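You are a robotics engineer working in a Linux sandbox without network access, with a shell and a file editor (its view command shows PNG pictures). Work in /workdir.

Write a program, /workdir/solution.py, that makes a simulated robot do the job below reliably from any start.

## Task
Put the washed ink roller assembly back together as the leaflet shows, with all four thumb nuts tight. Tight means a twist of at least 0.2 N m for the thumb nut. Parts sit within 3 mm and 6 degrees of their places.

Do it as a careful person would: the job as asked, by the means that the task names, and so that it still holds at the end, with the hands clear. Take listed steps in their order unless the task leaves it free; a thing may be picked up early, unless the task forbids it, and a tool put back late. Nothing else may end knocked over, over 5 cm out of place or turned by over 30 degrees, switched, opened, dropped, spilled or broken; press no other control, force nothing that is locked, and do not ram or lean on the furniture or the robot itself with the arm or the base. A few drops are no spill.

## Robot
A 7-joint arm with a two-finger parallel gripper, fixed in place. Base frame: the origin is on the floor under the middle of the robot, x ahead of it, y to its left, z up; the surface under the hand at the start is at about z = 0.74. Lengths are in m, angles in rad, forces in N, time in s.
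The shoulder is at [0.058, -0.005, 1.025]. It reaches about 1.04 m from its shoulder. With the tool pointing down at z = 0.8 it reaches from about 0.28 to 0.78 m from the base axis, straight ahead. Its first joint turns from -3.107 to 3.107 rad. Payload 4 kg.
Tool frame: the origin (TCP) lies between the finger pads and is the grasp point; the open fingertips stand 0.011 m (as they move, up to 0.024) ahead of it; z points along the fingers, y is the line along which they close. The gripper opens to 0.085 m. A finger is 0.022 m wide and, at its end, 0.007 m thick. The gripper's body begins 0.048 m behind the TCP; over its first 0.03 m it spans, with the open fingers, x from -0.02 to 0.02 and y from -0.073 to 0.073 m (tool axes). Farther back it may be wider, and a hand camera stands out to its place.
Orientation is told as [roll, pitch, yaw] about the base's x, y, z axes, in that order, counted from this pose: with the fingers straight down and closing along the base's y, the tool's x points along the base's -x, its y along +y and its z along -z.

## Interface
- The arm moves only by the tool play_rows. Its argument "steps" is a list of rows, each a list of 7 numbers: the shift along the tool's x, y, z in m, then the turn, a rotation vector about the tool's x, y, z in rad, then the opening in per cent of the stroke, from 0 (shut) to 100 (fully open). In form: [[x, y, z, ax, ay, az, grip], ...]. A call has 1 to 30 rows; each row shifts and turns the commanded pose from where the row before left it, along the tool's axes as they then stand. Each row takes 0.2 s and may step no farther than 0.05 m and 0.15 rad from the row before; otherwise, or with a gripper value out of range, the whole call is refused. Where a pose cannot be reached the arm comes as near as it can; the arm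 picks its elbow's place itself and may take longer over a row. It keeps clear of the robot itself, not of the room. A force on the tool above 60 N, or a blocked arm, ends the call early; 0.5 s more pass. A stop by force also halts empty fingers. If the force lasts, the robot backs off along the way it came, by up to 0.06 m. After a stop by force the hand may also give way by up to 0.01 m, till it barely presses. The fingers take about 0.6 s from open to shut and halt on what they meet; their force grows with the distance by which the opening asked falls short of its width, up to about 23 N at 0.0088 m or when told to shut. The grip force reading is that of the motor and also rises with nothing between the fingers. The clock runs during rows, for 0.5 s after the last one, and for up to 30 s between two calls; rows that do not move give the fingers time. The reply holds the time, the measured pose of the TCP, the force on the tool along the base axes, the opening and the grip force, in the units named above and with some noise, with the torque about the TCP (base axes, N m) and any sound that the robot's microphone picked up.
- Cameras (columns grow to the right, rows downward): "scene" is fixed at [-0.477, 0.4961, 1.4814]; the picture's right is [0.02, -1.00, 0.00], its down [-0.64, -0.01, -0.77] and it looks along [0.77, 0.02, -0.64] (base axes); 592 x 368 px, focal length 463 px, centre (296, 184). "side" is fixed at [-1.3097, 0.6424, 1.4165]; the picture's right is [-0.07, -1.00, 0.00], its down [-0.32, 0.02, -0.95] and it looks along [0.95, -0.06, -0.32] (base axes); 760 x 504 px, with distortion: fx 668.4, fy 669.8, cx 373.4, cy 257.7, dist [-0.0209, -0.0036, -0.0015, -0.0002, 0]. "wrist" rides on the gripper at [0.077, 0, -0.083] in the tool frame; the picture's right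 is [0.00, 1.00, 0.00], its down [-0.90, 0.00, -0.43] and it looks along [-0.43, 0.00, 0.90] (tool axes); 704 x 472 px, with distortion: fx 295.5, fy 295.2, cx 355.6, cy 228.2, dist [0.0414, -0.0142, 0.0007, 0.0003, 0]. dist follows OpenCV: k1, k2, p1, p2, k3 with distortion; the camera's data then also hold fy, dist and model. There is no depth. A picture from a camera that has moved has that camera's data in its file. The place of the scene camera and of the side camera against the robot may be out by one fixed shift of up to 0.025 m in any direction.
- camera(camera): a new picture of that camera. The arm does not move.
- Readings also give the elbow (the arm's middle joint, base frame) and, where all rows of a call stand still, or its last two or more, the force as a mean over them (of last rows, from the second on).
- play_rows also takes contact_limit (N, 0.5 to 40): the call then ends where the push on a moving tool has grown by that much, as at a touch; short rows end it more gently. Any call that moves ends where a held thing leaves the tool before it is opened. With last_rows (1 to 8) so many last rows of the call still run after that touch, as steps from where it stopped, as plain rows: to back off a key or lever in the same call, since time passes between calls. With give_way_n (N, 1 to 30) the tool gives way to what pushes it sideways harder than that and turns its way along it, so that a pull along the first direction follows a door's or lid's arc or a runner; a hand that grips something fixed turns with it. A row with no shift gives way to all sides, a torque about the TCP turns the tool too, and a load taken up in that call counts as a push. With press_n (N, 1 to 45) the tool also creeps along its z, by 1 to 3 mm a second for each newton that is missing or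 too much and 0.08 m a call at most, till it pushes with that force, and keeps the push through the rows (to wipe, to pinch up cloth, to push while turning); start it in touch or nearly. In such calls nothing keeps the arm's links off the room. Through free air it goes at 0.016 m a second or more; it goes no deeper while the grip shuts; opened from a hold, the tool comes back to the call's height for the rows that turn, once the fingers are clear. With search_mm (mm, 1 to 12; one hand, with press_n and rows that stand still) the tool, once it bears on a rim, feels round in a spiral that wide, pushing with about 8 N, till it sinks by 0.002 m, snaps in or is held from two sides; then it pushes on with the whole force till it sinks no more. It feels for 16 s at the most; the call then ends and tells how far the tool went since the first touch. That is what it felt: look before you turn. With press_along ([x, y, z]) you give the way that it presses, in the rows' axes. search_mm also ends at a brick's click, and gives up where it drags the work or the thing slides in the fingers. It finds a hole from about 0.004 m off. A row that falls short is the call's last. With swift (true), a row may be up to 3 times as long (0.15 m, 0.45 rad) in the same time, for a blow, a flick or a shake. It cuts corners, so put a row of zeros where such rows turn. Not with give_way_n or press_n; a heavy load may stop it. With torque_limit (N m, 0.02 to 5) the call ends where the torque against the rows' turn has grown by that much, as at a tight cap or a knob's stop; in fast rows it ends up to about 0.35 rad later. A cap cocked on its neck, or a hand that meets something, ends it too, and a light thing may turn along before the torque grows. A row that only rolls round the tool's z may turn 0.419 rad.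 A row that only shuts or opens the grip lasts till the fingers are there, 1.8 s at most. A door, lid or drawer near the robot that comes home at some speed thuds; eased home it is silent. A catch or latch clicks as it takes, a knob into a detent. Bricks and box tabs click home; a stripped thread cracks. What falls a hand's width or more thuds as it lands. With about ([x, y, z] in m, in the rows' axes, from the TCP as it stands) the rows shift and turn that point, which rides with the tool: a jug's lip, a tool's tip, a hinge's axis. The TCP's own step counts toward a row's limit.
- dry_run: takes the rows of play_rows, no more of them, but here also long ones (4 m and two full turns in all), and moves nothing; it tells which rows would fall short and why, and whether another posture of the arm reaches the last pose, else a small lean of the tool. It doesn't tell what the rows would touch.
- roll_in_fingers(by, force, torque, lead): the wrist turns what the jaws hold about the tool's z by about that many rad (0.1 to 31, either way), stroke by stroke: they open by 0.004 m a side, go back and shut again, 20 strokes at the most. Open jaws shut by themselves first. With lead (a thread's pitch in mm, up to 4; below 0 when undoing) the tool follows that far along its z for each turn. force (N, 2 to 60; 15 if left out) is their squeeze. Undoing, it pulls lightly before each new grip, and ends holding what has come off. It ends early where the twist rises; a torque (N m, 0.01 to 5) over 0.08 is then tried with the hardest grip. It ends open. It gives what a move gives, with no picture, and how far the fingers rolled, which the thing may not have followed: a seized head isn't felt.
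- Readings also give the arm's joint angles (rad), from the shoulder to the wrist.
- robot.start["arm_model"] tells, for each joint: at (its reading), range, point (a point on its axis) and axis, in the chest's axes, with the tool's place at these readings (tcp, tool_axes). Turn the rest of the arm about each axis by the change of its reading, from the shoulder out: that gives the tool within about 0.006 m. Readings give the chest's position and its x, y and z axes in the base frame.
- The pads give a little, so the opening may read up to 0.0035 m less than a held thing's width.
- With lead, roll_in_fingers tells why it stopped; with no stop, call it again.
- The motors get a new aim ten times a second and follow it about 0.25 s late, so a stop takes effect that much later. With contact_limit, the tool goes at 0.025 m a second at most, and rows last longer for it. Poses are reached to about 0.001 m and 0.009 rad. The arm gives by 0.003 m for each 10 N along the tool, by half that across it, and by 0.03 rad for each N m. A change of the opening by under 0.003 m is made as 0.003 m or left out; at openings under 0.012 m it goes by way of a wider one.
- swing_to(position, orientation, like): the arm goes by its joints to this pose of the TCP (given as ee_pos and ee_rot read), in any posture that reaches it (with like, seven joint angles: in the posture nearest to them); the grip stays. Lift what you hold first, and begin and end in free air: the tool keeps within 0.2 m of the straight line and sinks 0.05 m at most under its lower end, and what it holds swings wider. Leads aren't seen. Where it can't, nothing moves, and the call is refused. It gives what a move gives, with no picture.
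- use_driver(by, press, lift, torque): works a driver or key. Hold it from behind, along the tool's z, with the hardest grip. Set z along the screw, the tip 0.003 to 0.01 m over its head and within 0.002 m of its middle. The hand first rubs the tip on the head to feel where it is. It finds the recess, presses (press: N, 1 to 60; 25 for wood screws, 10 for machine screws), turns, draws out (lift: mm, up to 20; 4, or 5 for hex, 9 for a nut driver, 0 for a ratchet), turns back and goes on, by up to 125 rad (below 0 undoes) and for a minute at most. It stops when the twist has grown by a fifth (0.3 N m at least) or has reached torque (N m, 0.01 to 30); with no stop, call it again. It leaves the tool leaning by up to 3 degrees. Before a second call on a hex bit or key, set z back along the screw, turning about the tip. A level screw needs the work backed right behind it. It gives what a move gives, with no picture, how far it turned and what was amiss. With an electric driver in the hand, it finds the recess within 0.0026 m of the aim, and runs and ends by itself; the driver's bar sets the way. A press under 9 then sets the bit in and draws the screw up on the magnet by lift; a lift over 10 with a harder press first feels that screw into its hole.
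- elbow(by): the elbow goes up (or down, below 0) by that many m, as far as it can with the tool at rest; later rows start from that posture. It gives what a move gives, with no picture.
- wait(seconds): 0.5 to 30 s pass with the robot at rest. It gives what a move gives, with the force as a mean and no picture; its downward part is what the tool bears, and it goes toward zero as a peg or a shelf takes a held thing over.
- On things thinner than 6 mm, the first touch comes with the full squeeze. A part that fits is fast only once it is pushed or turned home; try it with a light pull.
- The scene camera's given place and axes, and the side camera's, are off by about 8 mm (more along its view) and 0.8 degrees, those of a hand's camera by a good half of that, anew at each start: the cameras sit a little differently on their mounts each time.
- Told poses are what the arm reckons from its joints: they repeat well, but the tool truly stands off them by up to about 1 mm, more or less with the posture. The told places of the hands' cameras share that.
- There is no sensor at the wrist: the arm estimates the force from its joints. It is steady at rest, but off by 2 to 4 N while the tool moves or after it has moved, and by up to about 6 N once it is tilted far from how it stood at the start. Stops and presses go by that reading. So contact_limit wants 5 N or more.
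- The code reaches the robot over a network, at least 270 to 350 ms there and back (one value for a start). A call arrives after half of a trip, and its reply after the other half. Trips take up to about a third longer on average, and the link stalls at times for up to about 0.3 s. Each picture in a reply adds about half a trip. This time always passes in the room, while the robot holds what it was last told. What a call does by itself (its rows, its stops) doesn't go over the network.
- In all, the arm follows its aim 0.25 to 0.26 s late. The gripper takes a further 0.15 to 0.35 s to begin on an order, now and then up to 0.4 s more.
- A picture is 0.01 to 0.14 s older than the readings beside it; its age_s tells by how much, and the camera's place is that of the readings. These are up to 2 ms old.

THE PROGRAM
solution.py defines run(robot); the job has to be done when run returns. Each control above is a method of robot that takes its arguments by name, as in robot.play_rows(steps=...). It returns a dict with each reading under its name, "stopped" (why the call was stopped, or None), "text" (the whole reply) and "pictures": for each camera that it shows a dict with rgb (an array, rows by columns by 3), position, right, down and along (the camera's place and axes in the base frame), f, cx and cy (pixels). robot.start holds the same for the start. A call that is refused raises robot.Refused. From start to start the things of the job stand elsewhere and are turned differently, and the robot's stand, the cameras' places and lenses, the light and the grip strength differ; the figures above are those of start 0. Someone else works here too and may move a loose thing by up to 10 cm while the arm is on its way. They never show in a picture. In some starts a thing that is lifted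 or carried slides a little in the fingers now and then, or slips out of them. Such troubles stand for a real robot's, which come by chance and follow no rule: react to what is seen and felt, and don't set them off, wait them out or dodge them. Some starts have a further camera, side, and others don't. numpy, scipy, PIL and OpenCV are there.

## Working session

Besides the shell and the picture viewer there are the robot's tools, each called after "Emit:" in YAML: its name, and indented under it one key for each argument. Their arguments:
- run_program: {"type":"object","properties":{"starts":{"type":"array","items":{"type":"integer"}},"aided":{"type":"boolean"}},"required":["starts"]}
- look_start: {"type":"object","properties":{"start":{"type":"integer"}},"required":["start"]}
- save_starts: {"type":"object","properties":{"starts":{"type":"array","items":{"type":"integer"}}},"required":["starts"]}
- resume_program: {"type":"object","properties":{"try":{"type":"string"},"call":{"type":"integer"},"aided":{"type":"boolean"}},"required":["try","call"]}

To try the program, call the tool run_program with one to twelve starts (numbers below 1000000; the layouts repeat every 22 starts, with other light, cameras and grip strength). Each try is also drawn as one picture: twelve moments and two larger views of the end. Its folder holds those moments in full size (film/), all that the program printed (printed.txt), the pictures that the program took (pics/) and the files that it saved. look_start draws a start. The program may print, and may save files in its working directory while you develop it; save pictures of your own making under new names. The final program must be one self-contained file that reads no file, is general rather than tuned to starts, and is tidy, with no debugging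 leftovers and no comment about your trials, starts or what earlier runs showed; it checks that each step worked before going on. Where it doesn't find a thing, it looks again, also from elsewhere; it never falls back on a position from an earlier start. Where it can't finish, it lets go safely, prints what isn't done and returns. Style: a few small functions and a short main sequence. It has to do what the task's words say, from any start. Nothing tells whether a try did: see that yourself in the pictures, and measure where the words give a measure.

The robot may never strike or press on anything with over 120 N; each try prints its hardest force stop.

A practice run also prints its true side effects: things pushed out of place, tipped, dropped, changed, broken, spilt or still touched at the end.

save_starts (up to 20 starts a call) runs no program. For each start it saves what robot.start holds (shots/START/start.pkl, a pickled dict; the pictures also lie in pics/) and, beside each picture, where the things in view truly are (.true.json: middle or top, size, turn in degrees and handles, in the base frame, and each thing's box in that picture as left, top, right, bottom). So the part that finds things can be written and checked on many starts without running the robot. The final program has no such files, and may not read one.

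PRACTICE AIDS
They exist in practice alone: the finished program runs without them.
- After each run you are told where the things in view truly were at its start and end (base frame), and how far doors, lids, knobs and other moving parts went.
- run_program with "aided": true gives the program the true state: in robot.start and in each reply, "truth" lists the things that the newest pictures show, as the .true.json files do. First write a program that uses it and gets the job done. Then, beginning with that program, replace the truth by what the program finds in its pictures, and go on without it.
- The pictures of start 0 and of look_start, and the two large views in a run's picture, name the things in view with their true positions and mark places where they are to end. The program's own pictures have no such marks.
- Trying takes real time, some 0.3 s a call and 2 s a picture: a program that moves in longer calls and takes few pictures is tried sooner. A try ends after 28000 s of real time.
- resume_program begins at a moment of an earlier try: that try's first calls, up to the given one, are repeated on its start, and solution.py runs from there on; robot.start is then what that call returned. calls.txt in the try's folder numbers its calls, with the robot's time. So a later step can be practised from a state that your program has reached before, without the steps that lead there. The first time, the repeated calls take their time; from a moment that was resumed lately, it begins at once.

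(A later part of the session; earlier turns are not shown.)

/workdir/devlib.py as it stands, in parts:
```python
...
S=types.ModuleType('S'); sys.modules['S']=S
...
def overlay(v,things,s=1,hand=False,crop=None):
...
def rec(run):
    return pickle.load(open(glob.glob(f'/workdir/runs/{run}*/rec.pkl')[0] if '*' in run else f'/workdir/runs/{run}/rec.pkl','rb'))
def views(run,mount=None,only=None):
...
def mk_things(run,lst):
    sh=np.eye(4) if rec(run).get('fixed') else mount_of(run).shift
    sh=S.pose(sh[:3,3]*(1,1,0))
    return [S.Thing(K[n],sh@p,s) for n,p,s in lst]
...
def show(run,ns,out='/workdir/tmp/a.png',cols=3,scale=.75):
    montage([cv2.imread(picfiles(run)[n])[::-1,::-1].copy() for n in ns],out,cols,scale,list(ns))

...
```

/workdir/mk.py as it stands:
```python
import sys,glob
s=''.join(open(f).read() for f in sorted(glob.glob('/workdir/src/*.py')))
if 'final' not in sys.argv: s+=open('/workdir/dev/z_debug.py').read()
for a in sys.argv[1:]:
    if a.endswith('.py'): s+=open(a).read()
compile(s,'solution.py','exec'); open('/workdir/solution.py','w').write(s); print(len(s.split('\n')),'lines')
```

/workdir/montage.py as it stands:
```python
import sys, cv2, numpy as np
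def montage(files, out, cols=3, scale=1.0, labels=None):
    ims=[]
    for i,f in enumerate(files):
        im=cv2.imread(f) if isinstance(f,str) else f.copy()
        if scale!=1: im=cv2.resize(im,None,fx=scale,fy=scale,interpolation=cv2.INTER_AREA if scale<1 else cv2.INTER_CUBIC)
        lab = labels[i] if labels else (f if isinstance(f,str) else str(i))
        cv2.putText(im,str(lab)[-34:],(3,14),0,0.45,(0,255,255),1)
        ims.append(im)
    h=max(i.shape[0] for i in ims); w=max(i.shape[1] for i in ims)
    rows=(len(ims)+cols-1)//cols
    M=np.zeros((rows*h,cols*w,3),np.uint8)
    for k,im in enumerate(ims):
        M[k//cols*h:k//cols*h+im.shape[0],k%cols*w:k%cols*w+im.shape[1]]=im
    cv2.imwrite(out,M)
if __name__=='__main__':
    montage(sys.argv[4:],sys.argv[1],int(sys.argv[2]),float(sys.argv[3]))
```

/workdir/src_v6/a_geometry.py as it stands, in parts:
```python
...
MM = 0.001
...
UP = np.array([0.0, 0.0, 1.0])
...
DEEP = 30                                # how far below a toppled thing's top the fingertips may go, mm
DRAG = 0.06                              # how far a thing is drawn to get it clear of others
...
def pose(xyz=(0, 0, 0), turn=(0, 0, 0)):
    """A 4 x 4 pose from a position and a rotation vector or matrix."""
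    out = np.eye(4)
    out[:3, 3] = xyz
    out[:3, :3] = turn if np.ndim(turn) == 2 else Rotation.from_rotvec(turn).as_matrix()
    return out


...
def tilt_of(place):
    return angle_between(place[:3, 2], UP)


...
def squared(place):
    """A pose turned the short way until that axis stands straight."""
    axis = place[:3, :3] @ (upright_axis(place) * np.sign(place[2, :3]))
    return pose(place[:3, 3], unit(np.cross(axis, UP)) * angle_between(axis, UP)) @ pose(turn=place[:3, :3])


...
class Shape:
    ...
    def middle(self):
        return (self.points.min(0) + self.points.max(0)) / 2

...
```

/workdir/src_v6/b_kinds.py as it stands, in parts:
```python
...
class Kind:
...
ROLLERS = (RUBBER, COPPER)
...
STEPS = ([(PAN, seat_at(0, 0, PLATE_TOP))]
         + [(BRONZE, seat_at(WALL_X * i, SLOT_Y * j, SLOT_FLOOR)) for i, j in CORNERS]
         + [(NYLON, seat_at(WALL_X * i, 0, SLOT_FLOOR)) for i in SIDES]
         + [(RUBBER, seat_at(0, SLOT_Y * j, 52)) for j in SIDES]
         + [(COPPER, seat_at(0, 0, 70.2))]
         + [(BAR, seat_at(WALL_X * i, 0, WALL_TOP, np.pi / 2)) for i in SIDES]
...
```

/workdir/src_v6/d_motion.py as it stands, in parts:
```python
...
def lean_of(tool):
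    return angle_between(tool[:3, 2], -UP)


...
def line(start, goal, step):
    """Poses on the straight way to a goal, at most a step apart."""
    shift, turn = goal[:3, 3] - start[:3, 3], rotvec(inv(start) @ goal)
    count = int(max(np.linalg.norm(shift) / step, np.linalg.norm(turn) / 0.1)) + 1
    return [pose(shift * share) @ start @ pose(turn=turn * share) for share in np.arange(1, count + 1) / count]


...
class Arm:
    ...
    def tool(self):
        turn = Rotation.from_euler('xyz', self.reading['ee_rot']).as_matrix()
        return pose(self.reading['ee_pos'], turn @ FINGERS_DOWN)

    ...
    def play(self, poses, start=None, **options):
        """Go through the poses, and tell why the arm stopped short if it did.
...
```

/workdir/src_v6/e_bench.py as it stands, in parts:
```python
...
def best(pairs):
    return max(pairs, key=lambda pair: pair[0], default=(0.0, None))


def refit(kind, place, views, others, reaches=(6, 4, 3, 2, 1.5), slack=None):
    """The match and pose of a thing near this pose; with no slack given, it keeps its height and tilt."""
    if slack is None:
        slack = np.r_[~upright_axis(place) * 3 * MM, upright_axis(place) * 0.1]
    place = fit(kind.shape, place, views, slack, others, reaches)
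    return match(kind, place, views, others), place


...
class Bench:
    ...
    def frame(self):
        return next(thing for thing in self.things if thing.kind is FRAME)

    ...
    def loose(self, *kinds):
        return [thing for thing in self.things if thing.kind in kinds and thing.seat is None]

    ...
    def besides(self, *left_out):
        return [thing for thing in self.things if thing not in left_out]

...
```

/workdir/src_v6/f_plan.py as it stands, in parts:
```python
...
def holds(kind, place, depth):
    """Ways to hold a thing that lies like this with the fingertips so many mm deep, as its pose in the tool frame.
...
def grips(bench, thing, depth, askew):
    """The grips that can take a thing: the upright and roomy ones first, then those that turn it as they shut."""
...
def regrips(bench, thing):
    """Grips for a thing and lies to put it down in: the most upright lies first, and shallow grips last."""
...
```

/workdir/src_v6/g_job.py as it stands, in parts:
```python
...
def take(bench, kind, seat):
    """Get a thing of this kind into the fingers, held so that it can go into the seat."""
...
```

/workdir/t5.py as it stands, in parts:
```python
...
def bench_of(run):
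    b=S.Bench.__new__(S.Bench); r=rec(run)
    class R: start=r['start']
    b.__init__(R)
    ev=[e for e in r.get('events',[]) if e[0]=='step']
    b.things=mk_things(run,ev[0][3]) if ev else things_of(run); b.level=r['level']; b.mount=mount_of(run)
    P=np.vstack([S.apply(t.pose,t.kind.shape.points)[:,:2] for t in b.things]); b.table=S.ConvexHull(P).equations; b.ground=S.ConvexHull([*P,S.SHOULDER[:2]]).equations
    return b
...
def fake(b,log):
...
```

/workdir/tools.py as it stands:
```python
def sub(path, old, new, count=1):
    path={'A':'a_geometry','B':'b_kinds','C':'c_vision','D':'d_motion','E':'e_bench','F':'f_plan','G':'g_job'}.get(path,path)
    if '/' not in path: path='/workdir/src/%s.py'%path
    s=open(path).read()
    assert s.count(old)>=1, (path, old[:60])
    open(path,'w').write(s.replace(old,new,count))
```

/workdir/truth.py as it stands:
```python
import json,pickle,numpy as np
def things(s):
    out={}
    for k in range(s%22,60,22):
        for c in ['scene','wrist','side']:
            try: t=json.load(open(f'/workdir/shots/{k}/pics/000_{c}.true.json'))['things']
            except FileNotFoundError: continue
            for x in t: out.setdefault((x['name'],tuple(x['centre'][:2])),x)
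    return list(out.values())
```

```bash
cd /workdir; python mk.py final; awk '/^[0-9]/{n=$1} /Trouble in|# closer|# finds|== pick|== set_down|== drag [a-z]|FORCED|== fit_part/{print n": "$0}' runs/021_start52/trace.txt | cut -c1-220 | tail -90
```

```text
1578 lines
197:    # == fit_part nylon bearing 
197:    # == pick nylon bearing(0.1319 0.3696 0.7398 y105.1) lean 0
209:    # == fit_part nylon bearing 
209:    # == pick nylon bearing(-0.0449 0.5719 0.7398 y-51.3) lean 0
221:    # == fit_part rubber roller 
221:    # == pick rubber roller(0.5205 0.1100 0.7688 y-28.6) lean 0
233:    # == fit_part rubber roller 
233:    # == pick rubber roller(0.4849 0.0441 0.7688 y-28.6) lean 0
240:    # FORCED DROP rubber roller
240:    # !! Trouble in insert the rubber roller slipped out of the fingers
248:    # finds rack 1 [(0.66, [0.521, 0.111, 0.755], 0), (0.28, [0.502, 0.076, 0.755], 0)] cpu 1
248:    # finds rubber roller 1 [(0.22, [0.452, 0.225, 0.769], 0), (0.17, [0.47, 0.246, 0.769], 0)] cpu 1
248:    # finds copper roller 1 [(0.68, [0.557, 0.177, 0.769], 0), (0.68, [0.557, 0.177, 0.769], 0)] cpu 1
248:    # finds rubber roller 1 [(0.58, [0.45, 0.227, 0.758], 0), (0.0, [0.425, 0.253, 0.758], 0)] cpu 1
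257:    # closer rubber roller (0.4505 0.2271 0.7576 y44.6) tilt 0 TRUE base[ 1.5 -0.1  0.4] tool[-0.1 -1.5 -0.3] tilt 156 cpu 3
272:    # finds rack 1 [(0.65, [0.521, 0.111, 0.755], 0), (0.28, [0.501, 0.075, 0.755], 0)] cpu 1
272:    # finds rubber roller 1 [(0.22, [0.451, 0.226, 0.769], 0), (0.12, [0.471, 0.244, 0.769], 0)] cpu 1
272:    # finds copper roller 1 [(0.65, [0.557, 0.177, 0.769], 0), (0.38, [0.56, 0.176, 0.769], 0)] cpu 1
272:    # finds rubber roller 1 [(0.54, [0.45, 0.227, 0.758], 0), (0.0, [0.424, 0.255, 0.758], 0)] cpu 1
281:    # closer rubber roller (0.4505 0.2270 0.7576 y44.6) tilt 0 TRUE base[0.5 0.  0.4] tool[-0.1 -0.5 -0.4] tilt 157 cpu 3
296:    # finds rack 1 [(0.65, [0.521, 0.111, 0.755], 0), (0.28, [0.502, 0.075, 0.755], 0)] cpu 1
296:    # finds rubber roller 1 [(0.21, [0.451, 0.226, 0.769], 0), (0.14, [0.472, 0.244, 0.769], 0)] cpu 1
296:    # finds copper roller 1 [(0.65, [0.557, 0.177, 0.769], 0), (0.53, [0.558, 0.177, 0.769], 0)] cpu 1
296:    # finds rubber roller 1 [(0.55, [0.45, 0.227, 0.758], 0), (0.0, [0.424, 0.255, 0.758], 0)] cpu 1
305:    # closer rubber roller (0.4505 0.2270 0.7576 y44.6) tilt 0 TRUE base[ 0.5 -0.   0.4] tool[-0.  -0.5 -0.4] tilt 157 cpu 3
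320:    # finds rack 1 [(0.65, [0.521, 0.111, 0.755], 0), (0.28, [0.501, 0.075, 0.755], 0)] cpu 1
320:    # finds rubber roller 1 [(0.43, [0.415, 0.419, 0.769], 0), (0.22, [0.451, 0.226, 0.769], 0)] cpu 1
320:    # finds copper roller 1 [(0.66, [0.557, 0.178, 0.769], 0), (0.52, [0.558, 0.177, 0.769], 0)] cpu 1
320:    # finds rubber roller 1 [(0.55, [0.45, 0.227, 0.758], 0), (0.0, [0.423, 0.254, 0.758], 0)] cpu 1
329:    # closer rubber roller (0.4504 0.2270 0.7575 y44.5) tilt 0 TRUE base[0.6 0.  0.5] tool[-0.1 -0.6 -0.5] tilt 157 cpu 2
344:    # finds rack 1 [(0.64, [0.521, 0.111, 0.755], 0), (0.28, [0.501, 0.075, 0.755], 0)] cpu 1
344:    # finds rubber roller 1 [(0.43, [0.418, 0.417, 0.769], 0), (0.22, [0.452, 0.227, 0.769], 0)] cpu 1
344:    # finds copper roller 1 [(0.64, [0.557, 0.177, 0.769], 0), (0.57, [0.558, 0.177, 0.769], 0)] cpu 1
344:    # finds rubber roller 1 [(0.54, [0.45, 0.227, 0.758], 0), (0.0, [0.422, 0.253, 0.758], 0)] cpu 1
353:    # closer rubber roller (0.4505 0.2272 0.7574 y44.5) tilt 0 TRUE base[ 0.5 -0.2  0.6] tool[ 0.1 -0.5 -0.6] tilt 157 cpu 3
367:    # finds rack 1 [(0.65, [0.521, 0.111, 0.755], 0), (0.28, [0.502, 0.075, 0.755], 0)] cpu 1
367:    # finds rubber roller 1 [(0.43, [0.415, 0.42, 0.769], 0), (0.21, [0.451, 0.227, 0.769], 0)] cpu 1
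367:    # finds copper roller 1 [(0.66, [0.557, 0.177, 0.769], 0), (0.51, [0.558, 0.177, 0.769], 0)] cpu 0
367:    # finds rubber roller 1 [(0.54, [0.45, 0.227, 0.758], 0), (0.0, [0.428, 0.258, 0.758], 0)] cpu 1
376:    # closer rubber roller (0.4504 0.2271 0.7575 y44.5) tilt 0 TRUE base[ 0.6 -0.1  0.5] tool[ 0.  -0.6 -0.5] tilt 157 cpu 3
390:    # finds rack 1 [(0.65, [0.521, 0.111, 0.755], 0), (0.28, [0.502, 0.075, 0.755], 0)] cpu 1
390:    # finds rubber roller 1 [(0.42, [0.415, 0.42, 0.769], 0), (0.21, [0.451, 0.227, 0.769], 0)] cpu 1
390:    # finds copper roller 1 [(0.64, [0.557, 0.177, 0.769], 0), (0.61, [0.557, 0.177, 0.769], 0)] cpu 1
390:    # finds rubber roller 1 [(0.53, [0.45, 0.227, 0.758], 0), (0.0, [0.424, 0.255, 0.758], 0)] cpu 1
399:    # closer rubber roller (0.4504 0.2272 0.7575 y44.5) tilt 0 TRUE base[ 0.6 -0.2  0.5] tool[ 0.1 -0.6 -0.5] tilt 158 cpu 3
413:    # finds rack 1 [(0.65, [0.521, 0.111, 0.755], 0), (0.29, [0.502, 0.075, 0.755], 0)] cpu 1
413:    # finds rubber roller 1 [(0.22, [0.451, 0.227, 0.769], 0), (0.17, [0.468, 0.247, 0.769], 0)] cpu 1
413:    # finds copper roller 1 [(0.64, [0.557, 0.177, 0.769], 0), (0.5, [0.558, 0.177, 0.769], 0)] cpu 1
413:    # finds rubber roller 1 [(0.54, [0.45, 0.227, 0.758], 0), (0.0, [0.425, 0.254, 0.758], 0)] cpu 1
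422:    # closer rubber roller (0.4503 0.2273 0.7577 y44.4) tilt 0 TRUE base[ 0.7 -0.3  0.3] tool[ 0.3 -0.7 -0.3] tilt 158 cpu 3
437:    # finds rack 1 [(0.64, [0.521, 0.111, 0.755], 0), (0.28, [0.502, 0.075, 0.755], 0)] cpu 1
437:    # finds rubber roller 1 [(0.39, [0.426, 0.408, 0.769], 0), (0.22, [0.451, 0.227, 0.769], 0)] cpu 1
437:    # finds copper roller 1 [(0.66, [0.557, 0.177, 0.769], 0), (0.58, [0.558, 0.177, 0.769], 0)] cpu 0
437:    # finds rubber roller 1 [(0.54, [0.45, 0.227, 0.758], 0), (0.15, [0.495, 0.302, 0.758], 0)] cpu 1
446:    # closer rubber roller (0.4504 0.2272 0.7576 y44.4) tilt 0 TRUE base[ 0.6 -0.2  0.4] tool[ 0.2 -0.6 -0.4] tilt 158 cpu 3
461:    # finds rack 1 [(0.64, [0.521, 0.111, 0.755], 0), (0.28, [0.502, 0.075, 0.755], 0)] cpu 1
461:    # finds rubber roller 1 [(0.22, [0.451, 0.227, 0.769], 0), (0.2, [0.47, 0.247, 0.769], 0)] cpu 1
461:    # finds copper roller 1 [(0.65, [0.557, 0.177, 0.769], 0), (0.59, [0.558, 0.177, 0.769], 0)] cpu 1
461:    # finds rubber roller 1 [(0.55, [0.45, 0.227, 0.758], 0), (0.0, [0.424, 0.255, 0.758], 0)] cpu 1
470:    # closer rubber roller (0.4502 0.2273 0.7578 y44.3) tilt 0 TRUE base[ 0.8 -0.3  0.2] tool[ 0.3 -0.8 -0.2] tilt 159 cpu 3
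485:    # finds rack 1 [(0.64, [0.521, 0.111, 0.755], 0), (0.28, [0.502, 0.075, 0.755], 0)] cpu 1
485:    # finds rubber roller 1 [(0.39, [0.426, 0.407, 0.769], 0), (0.22, [0.45, 0.226, 0.769], 0)] cpu 1
485:    # finds copper roller 1 [(0.63, [0.557, 0.178, 0.769], 0), (0.6, [0.557, 0.177, 0.769], 0)] cpu 1
485:    # finds rubber roller 1 [(0.54, [0.45, 0.228, 0.758], 0), (0.0, [0.422, 0.254, 0.758], 0)] cpu 1
494:    # closer rubber roller (0.4503 0.2272 0.7576 y44.3) tilt 0 TRUE base[ 0.7 -0.2  0.4] tool[ 0.1 -0.7 -0.4] tilt 159 cpu 3
509:    # finds rack 1 [(0.65, [0.521, 0.111, 0.755], 0), (0.28, [0.502, 0.075, 0.755], 0)] cpu 2
509:    # finds rubber roller 1 [(0.42, [0.418, 0.417, 0.769], 0), (0.22, [0.451, 0.227, 0.769], 0)] cpu 1
509:    # finds copper roller 1 [(0.63, [0.557, 0.178, 0.769], 0), (0.58, [0.558, 0.177, 0.769], 0)] cpu 1
509:    # finds rubber roller 1 [(0.54, [0.45, 0.227, 0.758], 0), (0.0, [0.422, 0.254, 0.758], 0)] cpu 1
518:    # closer rubber roller (0.4503 0.2275 0.7574 y44.2) tilt 0 TRUE base[ 0.7 -0.5  0.6] tool[ 0.4 -0.8 -0.6] tilt 159 cpu 3
533:    # finds rack 1 [(0.66, [0.521, 0.111, 0.755], 0), (0.28, [0.501, 0.075, 0.755], 0)] cpu 1
533:    # finds rubber roller 1 [(0.23, [0.451, 0.227, 0.769], 0), (0.17, [0.468, 0.248, 0.769], 0)] cpu 1
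533:    # finds copper roller 1 [(0.65, [0.557, 0.178, 0.769], 0), (0.59, [0.557, 0.177, 0.769], 0)] cpu 1
533:    # finds rubber roller 1 [(0.55, [0.45, 0.228, 0.758], 0), (0.0, [0.422, 0.254, 0.758], 0)] cpu 1
542:    # closer rubber roller (0.4502 0.2275 0.7577 y44.2) tilt 0 TRUE base[ 0.8 -0.5  0.3] tool[ 0.4 -0.9 -0.3] tilt 160 cpu 3
557:    # finds rack 1 [(0.64, [0.521, 0.111, 0.755], 0), (0.28, [0.502, 0.076, 0.755], 0)] cpu 1
557:    # finds rubber roller 1 [(0.22, [0.45, 0.227, 0.769], 0), (0.18, [0.47, 0.247, 0.769], 0)] cpu 1
557:    # finds copper roller 1 [(0.65, [0.557, 0.178, 0.769], 0), (0.62, [0.557, 0.177, 0.769], 0)] cpu 1
557:    # finds rubber roller 1 [(0.54, [0.45, 0.228, 0.758], 0), (0.0, [0.422, 0.254, 0.758], 0)] cpu 1
566:    # closer rubber roller (0.4502 0.2276 0.7575 y44.1) tilt 0 TRUE base[ 0.8 -0.6  0.5] tool[ 0.5 -0.9 -0.5] tilt 160 cpu 3
581:    # finds rack 1 [(0.65, [0.521, 0.111, 0.755], 0), (0.28, [0.501, 0.075, 0.755], 0)] cpu 1
581:    # finds rubber roller 1 [(0.23, [0.451, 0.227, 0.769], 0), (0.16, [0.467, 0.248, 0.769], 0)] cpu 1
581:    # finds copper roller 1 [(0.63, [0.557, 0.178, 0.769], 0), (0.6, [0.557, 0.177, 0.769], 0)] cpu 1
581:    # finds rubber roller 1 [(0.54, [0.45, 0.228, 0.758], 0), (0.0, [0.422, 0.254, 0.758], 0)] cpu 1
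590:    # closer rubber roller (0.4502 0.2276 0.7575 y44.0) tilt 0 TRUE base[ 0.8 -0.6  0.5] tool[ 0.5 -0.9 -0.5] tilt 161 cpu 3
604:    # finds rack 1 [(0.64, [0.521, 0.111, 0.755], 0), (0.28, [0.501, 0.075, 0.755], 0)] cpu 1
604:    # finds rubber roller 1 [(0.23, [0.451, 0.227, 0.769], 0), (0.19, [0.469, 0.247, 0.769], 0)] cpu 1
604:    # finds copper roller 1 [(0.64, [0.557, 0.177, 0.769], 0), (0.62, [0.557, 0.177, 0.769], 0)] cpu 1
604:    # finds rubber roller 1 [(0.53, [0.45, 0.227, 0.758], 0), (0.0, [0.422, 0.254, 0.758], 0)] cpu 1
613:    # closer rubber roller (0.4501 0.2276 0.7573 y44.0) tilt 0 TRUE base[ 0.9 -0.6  0.7] tool[ 0.5 -1.  -0.7] tilt 161 cpu 3
```

```bash
cd /workdir; cat tr.sh; ./tr.sh 021_start52 255 272 230; grep "== drag" runs/021_start52/trace.txt | sort | uniq -c | cut -c1-150; cat t26.py; cat devlib.py | head -80
```

```text
#!/bin/bash
# tr.sh RUN FROM TO : compact trace between call numbers
awk -v a=$2 -v b=$3 '/^[0-9]/{n=$1} n>=a && n<=b' /workdir/runs/$1/trace.txt | grep -v "camera {" | sed -e 's/play_rows/pr/; s/contact_limit/cl/; s/\[.mean force[^]]*\].\]//; s/ Mz [-0-9.]*//; s/ elb [0-9.]*//; s/; the commanded pose is now the measured one//' | cut -c1-${4:-200}
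256 pr 12  t697 [0.4484 0.2127 0.8664] F [-1.5, 0.3, 0.3] op 85.3 q3,7 0.51 -1.85  
   # closer rubber roller (0.4505 0.2271 0.7576 y44.6) tilt 0 TRUE base[ 1.5 -0.1  0.4] tool[-0.1 -1.5 -0.3] tilt 156 cpu 3
   # == drag 
   # == drag 
258 pr 1  t704 [0.4487 0.2126 0.8666] F [-1.5, 0.3, 0.2] op 0.0 q3,7 0.51 -1.85  
259 pr 30  t710 [0.4772 0.2514 0.8759] F [-1.5, 0.6, 0.1] op 0.0 q3,7 -0.39 1.00  
260 pr 13  t714 [0.4874 0.2673 0.8639] F [-2.0, -0.3, 0.0] op 0.0 q3,7 -0.73 2.12  
261 pr 11 {'cl': 7} t719 [0.4884 0.2666 0.7999] F [-1.0, 0.6, 0.9] op 0.0 q3,7 -0.67 2.08 stopped in row 11: the force on the tool changed by as much as was asked; the commanded pose now lies on the row's line, as far along as the
   # feel short 6.3 d(-0.6 -0.5 -6.3)mm (0.1 0.1 -0.2)deg
262 pr 16 {'cl': 15} t723 [0.5311 0.3084 0.7997] F [-0.5, 0.0, 0.0] op 0.0 q3,7 -0.66 2.13  
263 pr 5  t725 [0.5308 0.3086 0.8648] F [-1.2, -0.2, 1.4] op 0.0 q3,7 -0.71 2.17  
264 pr 1  t726 [0.5315 0.3088 0.8764] F [-1.2, 0.1, 0.8] op 0.0 q3,7 -0.71 2.17  
   # == find_near rubber roller 
265 pr 5  t728 [0.4098 0.2445 0.9085] F [-2.3, 0.9, 0.5] op 85.3 q3,7 -0.70 1.74  
267 pr 12  t731 [0.4645 0.2689 0.908 ] F [-1.1, 0.0, 0.1] op 85.3 q3,7 -0.30 0.53  
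269 pr 13  t735 [0.4923 0.2174 0.9095] F [-2.7, 0.8, -0.6] op 85.3 q3,7 0.09 -0.64  
271 pr 12  t739 [0.4464 0.1842 0.9094] F [-1.1, 1.6, -0.8] op 85.3 q3,7 0.46 -1.90  
   # finds rack 1 [(0.65, [0.521, 0.111, 0.755], 0), (0.28, [0.501, 0.075, 0.755], 0)] cpu 1
   # find rack [('(0.5209 0.1106 0.7398 y-28.4)', 'tilt 0', 0.65)] cpu 1.4
   # finds rubber roller 1 [(0.22, [0.451, 0.226, 0.769], 0), (0.12, [0.471, 0.244, 0.769], 0)] cpu 1
   # find rubber roller [] cpu 1.1
   # finds copper roller 1 [(0.65, [0.557, 0.177, 0.769], 0), (0.38, [0.56, 0.176, 0.769], 0)] cpu 1
   # find copper roller [('(0.5568 0.1773 0.7688 y-28.3)', 'tilt 0', 0.65)] cpu 0.6
   # finds rubber roller 1 [(0.54, [0.45, 0.227, 0.758], 0), (0.0, [0.424, 0.255, 0.758], 0)] cpu 1
   # == look_closer rubber roller 
     43    # == drag 
from devlib import *
# args run:call:x,y,z  -> crops of the 4 views after that call
ims=[];lab=[]
for a in sys.argv[1:]:
    run,n,c=a.split(':'); n=int(n); c=np.array(eval(c))
    ns=[k for k in picfiles(run) if k>=n][:4]
    for k,v in views(run,only=set(ns)).items():
        p=v.project(c[None])[0].astype(int)
        im=cv2.copyMakeBorder(v.rgb[...,::-1],400,400,400,400,0)[p[1]+325:p[1]+475,p[0]+325:p[0]+475]
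        ims.append(cv2.resize(im[::-1,::-1],(215,215))); lab.append('%s/%d'%(run[9:],k))
montage(ims,'tmp/a.png',8,1,lab)
import os
os.environ.setdefault('OMP_NUM_THREADS','1'); os.environ.setdefault('OPENBLAS_NUM_THREADS','1')
import glob,pickle,time,types,sys,numpy as np,cv2
from montage import montage
import truth
def build():
    return ''.join(open(f).read() for f in sorted(glob.glob('/workdir/src/*.py')))
S=types.ModuleType('S'); sys.modules['S']=S
open('/workdir/tmp/built.py','w').write(build())
exec(compile(build(),'/workdir/tmp/built.py','exec'),S.__dict__)
def toolpose(r): return S.pose(r['ee_pos'],S.Rotation.from_euler('xyz',r['ee_rot']).as_matrix()@S.FINGERS_DOWN)
def oldviews(run,mount=None):
    mount=np.eye(4) if mount is None else mount; out={}
    for n,r in pickle.load(open(f'/workdir/runs/{run}/log.pkl','rb')):
        if 'wrist' in r['pictures']:
            out[n]=S.View(r['pictures']['wrist'],mount,toolpose(r['last']),r['last']['opening']); out[n].rgb=r['pictures']['wrist']['rgb']
    return out
def overlay(v,things,s=1,hand=False,crop=None):
    im=cv2.resize(np.clip(v.image,0,255).astype(np.uint8)[...,::-1],None,fx=s,fy=s,interpolation=cv2.INTER_CUBIC).copy()
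    allp=[]
    for t in things:
        i=S.visible_edges(v,t.kind.shape,t.pose,[o for o in things if o is not t])
        P=v.project(S.apply(t.pose,t.kind.shape.points[i])); allp.append(P)
        for p in (P+.5)*s-.5: cv2.circle(im,(int(p[0]*8),int(p[1]*8)),5,(0,0,255),-1,cv2.LINE_AA,3)
    if hand:
        g=np.mgrid[0:472:4,0:704:4].reshape(2,-1).T[:,::-1]
        d=np.c_[cv2.undistortPoints(g[:,None].astype(float),np.array([[v.focal[0],0,v.centre[0]],[0,v.focal[1],v.centre[1]],[0,0,1]]),v.lens)[:,0],np.ones(len(g))]
        for p in g[~v.sees(S.apply(v.camera,d*0.5))]: cv2.circle(im,(int(p[0]*s),int(p[1]*s)),0,(0,255,0),-1)
    if crop is not None and len(allp[0]):
        lo=np.maximum((allp[0].min(0)-crop)*s,0).astype(int); hi=((allp[0].max(0)+crop)*s).astype(int); im=im[lo[1]:hi[1],lo[0]:hi[0]]
    return im[::-1,::-1].copy()
def yaw(T): return np.degrees(np.arctan2(T[1,0],T[0,0]))
K={k.name:k for k in S.KINDS}
import functools
@functools.lru_cache(None)
def rec(run):
    return pickle.load(open(glob.glob(f'/workdir/runs/{run}*/rec.pkl')[0] if '*' in run else f'/workdir/runs/{run}/rec.pkl','rb'))
def views(run,mount=None,only=None):
    R=rec(run); mount=mount_of(run) if mount is None else mount; out={}; last=R['start']
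    for n,(name,kw,r) in enumerate(R['calls'],1):
        if isinstance(r,str): continue
        if 'ee_pos' in r: last=r
        if name=='camera' and kw['camera']=='wrist' and (only is None or n in only):
            p=dict(r['pictures']['wrist']); p['rgb']=cv2.imread(picfiles(run)[n])[...,::-1]
            out[n]=S.View(p,mount,last['opening']); out[n].rgb=p['rgb']; out[n].truth=r.get('truth')
    return out
def mount_of(run):
    R=rec(run); m=S.Mount(R['start']['pictures']['wrist'],toolpose(R['start'])); m.true=m.told@R['mount']; return m
def mk_things(run,lst):
    sh=np.eye(4) if rec(run).get('fixed') else mount_of(run).shift
    sh=S.pose(sh[:3,3]*(1,1,0))
    return [S.Thing(K[n],sh@p,s) for n,p,s in lst]
def things_of(run): return mk_things(run,rec(run)['things'])
def show(run,ns,out='/workdir/tmp/a.png',cols=3,scale=.75):
    montage([cv2.imread(picfiles(run)[n])[::-1,::-1].copy() for n in ns],out,cols,scale,list(ns))

import functools
@functools.lru_cache(None)
def picfiles(run):
    fs=sorted(glob.glob(f'/workdir/runs/{run}/pics/*_wrist.png'),key=lambda f:int(os.path.basename(f).split('_')[0]))[1:]
    ns=[n for n,(name,kw,r) in enumerate(rec(run)['calls'],1) if name=='camera' and kw['camera']=='wrist']
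    return dict(zip(ns,fs))
```

```bash
cd /workdir; python -c "
from devlib import *
show('021_start52',[266,268,270,272],cols=2,scale=.9)
"; cat t5.py
```

```text
from devlib import *
def bench_of(run):
    b=S.Bench.__new__(S.Bench); r=rec(run)
    class R: start=r['start']
    b.__init__(R)
    ev=[e for e in r.get('events',[]) if e[0]=='step']
    b.things=mk_things(run,ev[0][3]) if ev else things_of(run); b.level=r['level']; b.mount=mount_of(run)
    P=np.vstack([S.apply(t.pose,t.kind.shape.points)[:,:2] for t in b.things]); b.table=S.ConvexHull(P).equations; b.ground=S.ConvexHull([*P,S.SHOULDER[:2]]).equations
    return b
class Done(Exception): pass
def fake(b,log):
    def pick(bench,t,g): b._g=(t,g); log.append('%s:%.0f'%(t.kind.name[:3],np.degrees(S.lean_of(g.tool))))
    def set_down(bench,place=None):
        t,g=b._g; log.append('[r%.2f->r%.2f tilt%.0f lean%.0f]'%(S.polar(t.pose)[0],S.polar(place)[0],np.degrees(S.tilt_of(place)),np.degrees(S.lean_of(place@S.inv(g.hold))))); t.pose=place if S.tilt_of(place)>1 or t.kind in S.ROLLERS else S.pose((*place[:2,3],b.level),(0,0,np.radians(yaw(place))))
    def drag(bench,things):
        for t in things:
            for tool,way in S.drags(bench,t):
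                log.append('drag:%.0f'%np.degrees(S.lean_of(tool))); p=S.pose(S.DRAG*way)@t.pose; low=S.apply(p,t.kind.bulk.points)[:,2].min()-b.level
                t.pose=S.raised(p,-low) if b.is_free(t.kind,S.raised(p,-low),0,t) else p; bench.barred.append(tool); return True
        return False
    S.drag=drag
    S.pick,S.set_down,S.look_for=pick,set_down,lambda *a:None
def plan_all(b):
    log=[]; fake(b,log)
    for kind,seat in S.STEPS:
        try:
            if not b.loose(kind): log.append('MISSING '+kind.name); continue
            S.take(b,kind,seat); t,g=b._g; p=S.seating(b,t,seat,g.hold)
            if p[2,3]>seat[2,3]+1e-6: log[-1]+='/h%.0f'%((p[2,3]-seat[2,3])*1000)
            t.seat=seat.copy(); b.place_frame(b.frame.pose)
            if kind is S.NUT:
                st=S.stroke_round(b,t); log[-1]+='/s%d@%.0f'%(len(st),np.degrees(S.lean_of(st[0]))); t.seat=S.raised(seat,-.006); b.place_frame(b.frame.pose)
        except S.Trouble as e:
            log.append('FAIL(%s)'%e)
            if b.loose(kind): b.loose(kind)[0].seat=seat; b.place_frame(b.frame.pose)
    print(' '.join(log))
if __name__=='__main__':
    for run in sys.argv[1:]:
        t=time.time(); print(run,end=' '); plan_all(bench_of(run)); print('   t %.1f'%(time.time()-t))
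```

View /workdir/tmp/a.png

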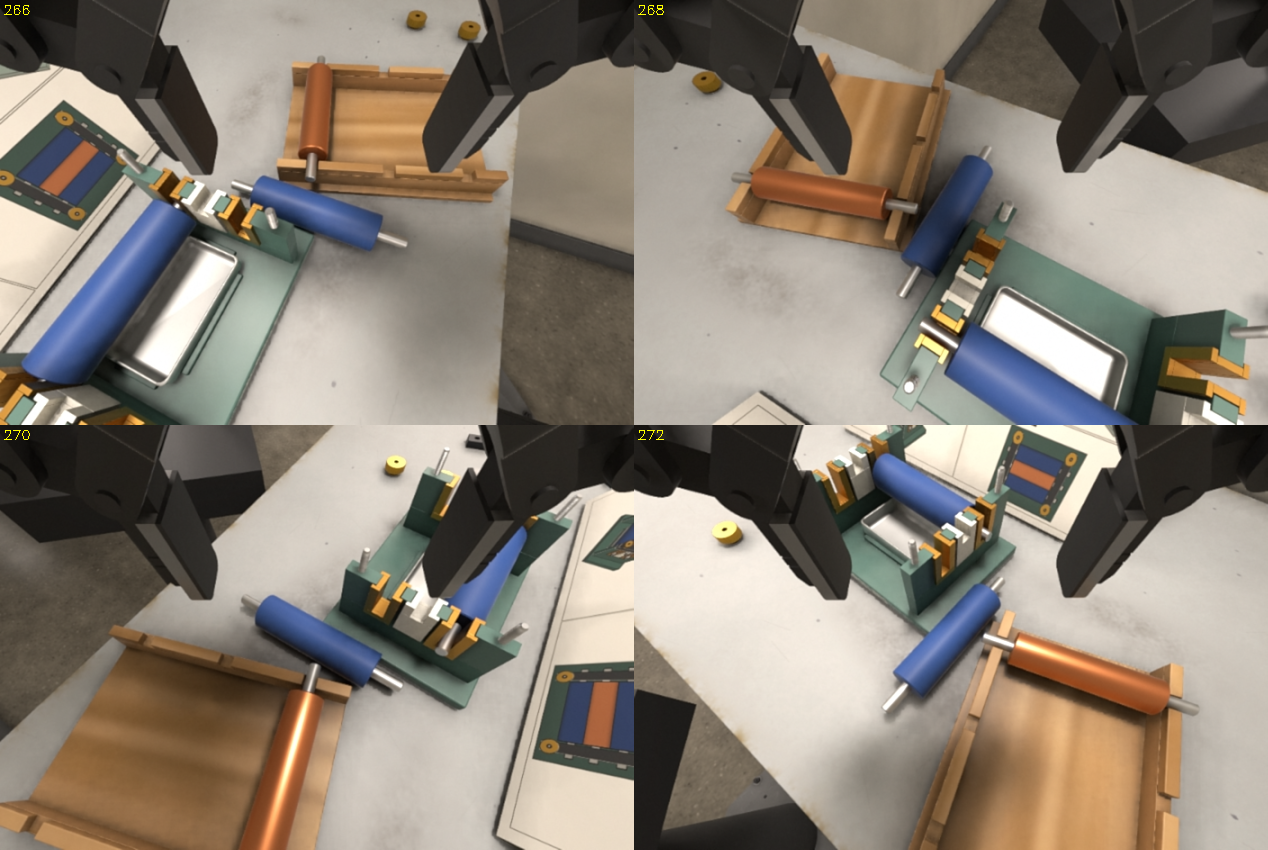

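```bash
cd /workdir; for s in 56 63 60; do echo "--- $s"; awk '/^[0-9]/{n=$1} /Trouble in|# closer|# finds|== pick|== set_down|FORCED|== fit_part/{print n": "$0}' runs/021_start$s/trace.txt | cut -c1-170 | awk '/FORCED DROP thumb/{p=1} p' | head -34; done; grep -h -B3 "stopped on its way" runs/021_start46/trace.txt | cut -c1-200 | head; grep -h "Mz" runs/020_start101/trace.txt | awk 'NR>200 && NR<260' | cut -c1-100 | head -5
```

```text
--- 56
235:    # FORCED DROP thumb nut
235:    # !! Trouble in insert the thumb nut slipped out of the fingers
243:    # finds thumb nut 6 [(0.0, [0.557, 0.552, 0.753], 90), (0.0, [0.555, 0.555, 0.753], 90)] cpu 2
243:    # finds thumb nut 1 [(0.0, [0.457, 0.461, 0.799], 5), (0.0, [0.364, 0.506, 0.818], 8)] cpu 1
243:    # finds thumb nut 6 [(0.0, [0.388, 0.505, 0.831], 98), (0.0, [0.385, 0.5, 0.83], 92)] cpu 3
243:    # finds thumb nut 22 [(0.0, [0.388, 0.505, 0.831], 98), (0.0, [0.406, 0.487, 0.825], 88)] cpu 4
243:    # == pick thumb nut(0.4527 0.1559 0.7401 y-38.0) lean 0
--- 63
233:    # FORCED DROP thumb nut
233:    # !! Trouble in insert the thumb nut slipped out of the fingers
241:    # finds thumb nut 6 [(0.0, [0.564, 0.473, 0.753], 90), (0.0, [0.517, 0.52, 0.753], 90)] cpu 2
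241:    # finds thumb nut 1 [(0.0, [0.462, 0.461, 0.837], 4), (0.0, [0.406, 0.373, 0.809], 9)] cpu 1
241:    # finds thumb nut 6 [(0.0, [0.385, 0.452, 0.835], 93), (0.0, [0.382, 0.454, 0.842], 87)] cpu 2
241:    # finds thumb nut 22 [(0.38, [0.376, 0.379, 0.798], 90), (0.0, [0.385, 0.452, 0.835], 93)] cpu 4
241:    # == pick thumb nut(0.6948 0.2559 0.7399 y-40.2) lean 0
247:    # !! Trouble in pick the thumb nut could not be gripped
256:    # finds thumb nut 6 [(0.74, [0.641, 0.192, 0.747], 0), (0.41, [0.755, 0.16, 0.747], 180)] cpu 2
265:    # closer thumb nut (0.6409 0.1915 0.7403 y61.9) tilt 0 TRUE base[114.1 -31.5  -0.3] tool[  -5.1 -118.2    0.3] tilt 0 cpu 2
265:    # == pick thumb nut(0.6409 0.1915 0.7403 y61.9) lean 0
--- 60
429:    # FORCED DROP thumb nut
429:    # !! Trouble in insert the thumb nut slipped out of the fingers
437:    # finds thumb nut 6 [(0.71, [0.329, 0.615, 0.747], 0), (0.35, [0.331, 0.613, 0.752], 30)] cpu 1
446:    # closer thumb nut (0.3291 0.6146 0.7401 y-25.8) tilt 0 TRUE base[ 0.9 -0.6 -0.1] tool[ 0.9 -0.5  0.2] tilt 0 cpu 2
446:    # == pick thumb nut(0.3291 0.6146 0.7401 y-25.8) lean 20
448:    # !! Trouble in pick the thumb nut is not where it was
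457:    # finds thumb nut 6 [(0.73, [0.329, 0.615, 0.747], 0), (0.52, [0.248, 0.763, 0.747], 180)] cpu 2
466:    # closer thumb nut (0.3291 0.6146 0.7402 y-28.5) tilt 0 TRUE base[ 0.9 -0.6 -0.2] tool[ 1.  -0.4  0.2] tilt 0 cpu 2
466:    # == pick thumb nut(0.3291 0.6146 0.7402 y-28.5) lean 20
468:    # !! Trouble in pick the thumb nut is not where it was
477:    # finds thumb nut 6 [(0.74, [0.329, 0.615, 0.747], 0), (0.49, [0.248, 0.763, 0.747], 180)] cpu 2
486:    # closer thumb nut (0.3290 0.6145 0.7399 y-25.0) tilt 0 TRUE base[ 1.  -0.5  0.1] tool[ 0.9 -0.6 -0. ] tilt 0 cpu 2
486:    # == pick thumb nut(0.3290 0.6145 0.7399 y-25.0) lean 20
   # FORCED DROP nylon bearing
96 play_rows 6  t245 [0.2793 0.4479 0.8106] F [0.6, 0.1, -0.1] Mz 0.02 op 18.9 q3,7 0.37 -0.65 elb 1.33  
97 elbow 0 {'by': 0.3} t246 [0.2794 0.4479 0.8109] F [-0.6, -0.4, -0.1] Mz 0.0 op 18.9 q3,7 0.16 -0.81 elb 1.34  ['out of reach, approached as far as the arm can: row 1']
   # !! Trouble in insert the arm stopped on its way: None
275 play_rows 19  t776 [0.4439 0.4535 0.8605] F [3.4, 2.2, 0.0] Mz -0.02 op 24.0 q3,7 -0.20 -1.07 el
276 play_rows 1  t778 [0.4439 0.4534 0.8603] F [-1.1, 1.1, 0.2] Mz 0.05 op 36.0 q3,7 -0.20 -1.07 elb
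277 play_rows 19  t783 [0.4426 0.453  0.8606] F [-0.8, 0.7, 1.1] Mz 0.05 op 36.0 q3,7 -0.73 0.94 elb
278 play_rows 1  t784 [0.4425 0.4543 0.8606] F [-0.2, 1.5, 0.2] Mz -0.05 op 23.7 q3,7 -0.72 0.93 elb
279 play_rows 19  t789 [0.4443 0.4535 0.8603] F [2.4, 3.1, -0.7] Mz -0.01 op 23.7 q3,7 -0.19 -1.06 e
```

```bash
cd /workdir; ./tr.sh 021_start60 446 448; ./tr.sh 021_start60 486 492; ./tr.sh 021_start63 241 248; python -c "
from devlib import *
run='021_start60'
V=views(run,only={448,468,488})
ev=[e for e in rec(run)['events'] if e[0]=='step' and e[2]=='pick' and e[1]>=446]
ims=[]
for (n,v),e in zip(V.items(),ev):
    th=mk_things(run,e[3]); nut=min([t for t in th if t.kind is S.NUT],key=lambda t:np.linalg.norm(t.pose[:2,3]-(0.329,0.6146)))
    ims.append(overlay(v,[nut]+[t for t in th if t is not nut],1)); ims.append(cv2.resize(overlay(v,[nut],4,crop=25),(704,472)))
montage(ims,'tmp/a.png',2,.7,list(range(6)))
"
```

```text
   # closer thumb nut (0.3291 0.6146 0.7401 y-25.8) tilt 0 TRUE base[ 0.9 -0.6 -0.1] tool[ 0.9 -0.5  0.2] tilt 0 cpu 2
   # == drag 
   # == pick thumb nut(0.3291 0.6146 0.7401 y-25.8) lean 20
447 pr 21  t1277 [0.3078 0.5997 0.8322] F [-0.9, 0.8, 1.7] op 36.1 q3,7 0.11 -0.83  
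   # see thumb nut (0.3291 0.6146 0.7401 y-25.8) d(0.0 0.0 0.0)mm (-0.0 -0.0 -0.0)deg match 0.00
   # !! Trouble in pick the thumb nut is not where it was
   # closer thumb nut (0.3290 0.6145 0.7399 y-25.0) tilt 0 TRUE base[ 1.  -0.5  0.1] tool[ 0.9 -0.6 -0. ] tilt 0 cpu 2
   # == drag 
   # == pick thumb nut(0.3290 0.6145 0.7399 y-25.0) lean 20
487 pr 22  t1386 [0.3078 0.599  0.8317] F [-1.8, -0.5, 0.8] op 36.5 q3,7 0.02 -0.89  
   # see thumb nut (0.3286 0.6143 0.7399 y-25.8) d(-0.3 -0.4 -0.0)mm (-0.0 0.0 -0.8)deg match 0.63
489 pr 7 {'cl': 7} t1391 [0.3243 0.6125 0.7705] F [0.3, -2.5, 1.8] op 36.5 q3,7 0.05 -0.91  
   # feel short 0.2 d(-0.4 -0.9 -0.4)mm (0.2 0.3 -0.1)deg
490 pr 1  t1392 [0.3246 0.6127 0.7707] F [0.3, -0.4, 3.2] op 23.9 q3,7 0.04 -0.91  
491 pr 4  t1394 [0.3249 0.6121 0.8007] F [-2.1, 0.2, -0.2] op 23.9 q3,7 0.03 -0.88  
   # == insert 
492 pr 10  t1397 [0.3238 0.4302 0.8816] F [-0.4, 1.3, 0.1] op 23.9 q3,7 -0.08 -0.58  
   # finds thumb nut 6 [(0.0, [0.564, 0.473, 0.753], 90), (0.0, [0.517, 0.52, 0.753], 90)] cpu 2
   # finds thumb nut 1 [(0.0, [0.462, 0.461, 0.837], 4), (0.0, [0.406, 0.373, 0.809], 9)] cpu 1
   # finds thumb nut 6 [(0.0, [0.385, 0.452, 0.835], 93), (0.0, [0.382, 0.454, 0.842], 87)] cpu 2
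   # finds thumb nut 22 [(0.38, [0.376, 0.379, 0.798], 90), (0.0, [0.385, 0.452, 0.835], 93)] cpu 4
   # == drag 
   # == pick thumb nut(0.6948 0.2559 0.7399 y-40.2) lean 0
242 pr 18  t666 [0.6954 0.255  0.8317] F [-0.3, -0.7, 0.6] op 35.6 q3,7 -0.37 -0.16  
   # see thumb nut (0.6944 0.2561 0.7399 y-40.6) d(-0.5 -0.0 -0.0)mm (0.0 -0.0 -0.5)deg match 0.75
244 pr 7 {'cl': 7} t670 [0.6944 0.2562 0.768 ] F [-1.2, -0.5, -0.3] op 35.6 q3,7 -0.35 -0.19  
   # feel short 0.1 d(-0.0 -0.1 -0.1)mm (-0.1 0.1 0.1)deg
245 pr 1  t672 [0.6943 0.2562 0.7679] F [-1.2, -0.4, -0.3] op 0.0 q3,7 -0.35 -0.19  
246 pr 1  t674 [0.6943 0.2562 0.7679] F [-1.3, -0.4, -0.3] op 36.1 q3,7 -0.35 -0.19  
247 pr 5  t676 [0.6937 0.2564 0.8336] F [0.8, -0.8, -1.1] op 36.1 q3,7 -0.39 -0.18  
   # !! Trouble in pick the thumb nut could not be gripped
248 pr 3  t677 [0.6943 0.2566 0.8739] F [-0.1, 0.1, -0.9] op 36.1 q3,7 -0.39 -0.17  
   # == find_near thumb nut 
```

View /workdir/tmp/a.png

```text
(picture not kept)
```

```bash
cd /workdir; cat tools.py; python - <<'EOF'
from tools import sub
sub('A', "from dataclasses import dataclass\n", "from dataclasses import dataclass, replace\n")
sub('E', '''        """Measure a loose thing anew where it is thought to lie."""
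        score, place = best(refit(thing.kind, thing.pose, [view], self.besides(thing), reaches)
''', '''        """Measure a loose thing anew where it is thought to lie, by its edges alone: glare can hide its colour."""
        score, place = best(refit(replace(thing.kind, colour='any'), thing.pose, [view], self.besides(thing), reaches)
''')
sub('B', '''    askew: float = 0.25 ''', '''    makeshift: tuple = ((9, 0), (5, 0))     # other depths, and offsets from its middle, to carry it by, mm
    askew: float = 0.25 ''')
sub('B', '''    return Kind(name, shape, shape, colour, 3, count, depth=radius + 7, askew=0, entry=entry, drop=drop)
''', '''    return Kind(name, shape, shape, colour, 3, count, depth=radius + 7, askew=0, entry=entry, drop=drop,
                makeshift=tuple(product([radius + 7], (22, -22, 44, -44))))
''')
sub('B', '''rolls=range(-60, 91, 30), depth=8, askew=1, entry=21.5, drop=12)''', '''rolls=range(-60, 91, 30), depth=8, askew=1, entry=21.5, drop=12,
           makeshift=tuple(product((9, 5), (0, 40, -40))))''')
sub('F', '''def holds(kind, place, depth):
    """Ways to hold a thing that lies like this with the fingertips so many mm deep, as its pose in the tool frame.

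    The lower corner of a leaning pad goes near the thing's middle. On a toppled thing the pad also stays short of
    the far side, on which the thing may come to stand.
''', '''def holds(kind, place, depth, offset=0):
    """Ways to hold a thing that lies like this with the fingertips so many mm deep, as its pose in the tool frame.

    The lower corner of a leaning pad goes near the thing's middle, or `offset` mm from there. On a toppled thing
    the pad also stays short of the far side, on which the thing may come to stand.
''')
sub('F', "+ ahead * way * shift\n", "+ ahead * (way * shift + offset * MM)\n")
sub('F', "def grips(bench, thing, depth, askew):", "def grips(bench, thing, askew, depth, offset=0):")
sub('F', "product(holds(kind, thing.pose, depth), turns, skews)", "product(holds(kind, thing.pose, depth, offset), turns, skews)")
sub('F', '''the most upright lies first, and shallow grips last."""
    kind, tilt = thing.kind, tilt_of(squared(thing.pose))
    for depth in (DEEP if tilt > 1 else kind.depth, *(() if kind in ROLLERS else (9, 5))):
        options = {}
        for grip in grips(bench, thing, depth, max(kind.askew, 0.75)):
''', '''the most upright lies first, and makeshift grips last."""
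    kind, tilt = thing.kind, tilt_of(squared(thing.pose))
    for depth, offset in ((DEEP if tilt > 1 else kind.depth, 0), *kind.makeshift):
        options = {}
        for grip in grips(bench, thing, max(kind.askew, 0.75), depth, offset):
''')
sub('G', "grips(bench, thing, kind.depth, kind.askew)", "grips(bench, thing, kind.askew, kind.depth)")
sub('G', '''            arm.play(line(arm.tool, pose(DRAG * way) @ arm.tool, 4 * MM), contact_limit=15)
''', '''            arm.press(line(arm.tool, pose(DRAG * way) @ arm.tool, 4 * MM), 6)
''')
sub('G', '''        arm.play([arm.tool] * 3, press_n=10, search_mm=3, press_along=(-UP @ arm.tool[:3, :3]).tolist())
''', '''        arm.press([], 10, search_mm=3)
''')
sub('D', '''    def go(self, goal, step=0.015):''', '''    def press(self, poses, force, **options):
        """Press straight down with a force, and keep it up through the poses."""
        self.play([self.tool] * 3 + poses, press_n=force, press_along=(-UP @ self.tool[:3, :3]).tolist(), **options)

    def go(self, goal, step=0.015):''')
EOF
grep -n "S.grips\|grips(" *.py dev/*.py | grep -v "^solution" | head
cat > t36.py <<'EOF'
from t5 import *
run='021_start52'
b=bench_of(run); ev=[e for e in rec(run)['events'] if e[0]=='step' and e[1]>=257][0]
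b.things=mk_things(run,ev[3]); log=[]; fake(b,log)
S.take(b,S.RUBBER,S.STEPS[8][1]); print(log)
b.things=mk_things(run,ev[3])
t=b.loose(S.RUBBER)[0]
for g,lie in list(S.regrips(b,t))[:4]: print(g.hold[:3,3].round(3), np.degrees(S.lean_of(g.tool)).round())
EOF
python t36.py
```

```text
def sub(path, old, new, count=1):
    path={'A':'a_geometry','B':'b_kinds','C':'c_vision','D':'d_motion','E':'e_bench','F':'f_plan','G':'g_job'}.get(path,path)
    if '/' not in path: path='/workdir/src/%s.py'%path
    s=open(path).read()
    assert s.count(old)>=1, (path, old[:60])
    open(path,'w').write(s.replace(old,new,count))
t30.py:5:for grip,lie in S.regrips(b,t):
['rub:16', '[r0.45->r0.43 tilt0 lean10]', 'rub:0']
[ 0.02  -0.     0.022] 16.0
[0.022 0.    0.016] 12.0
[ 0.023 -0.     0.014] 16.0
[0.044 0.    0.016] 0.0
```

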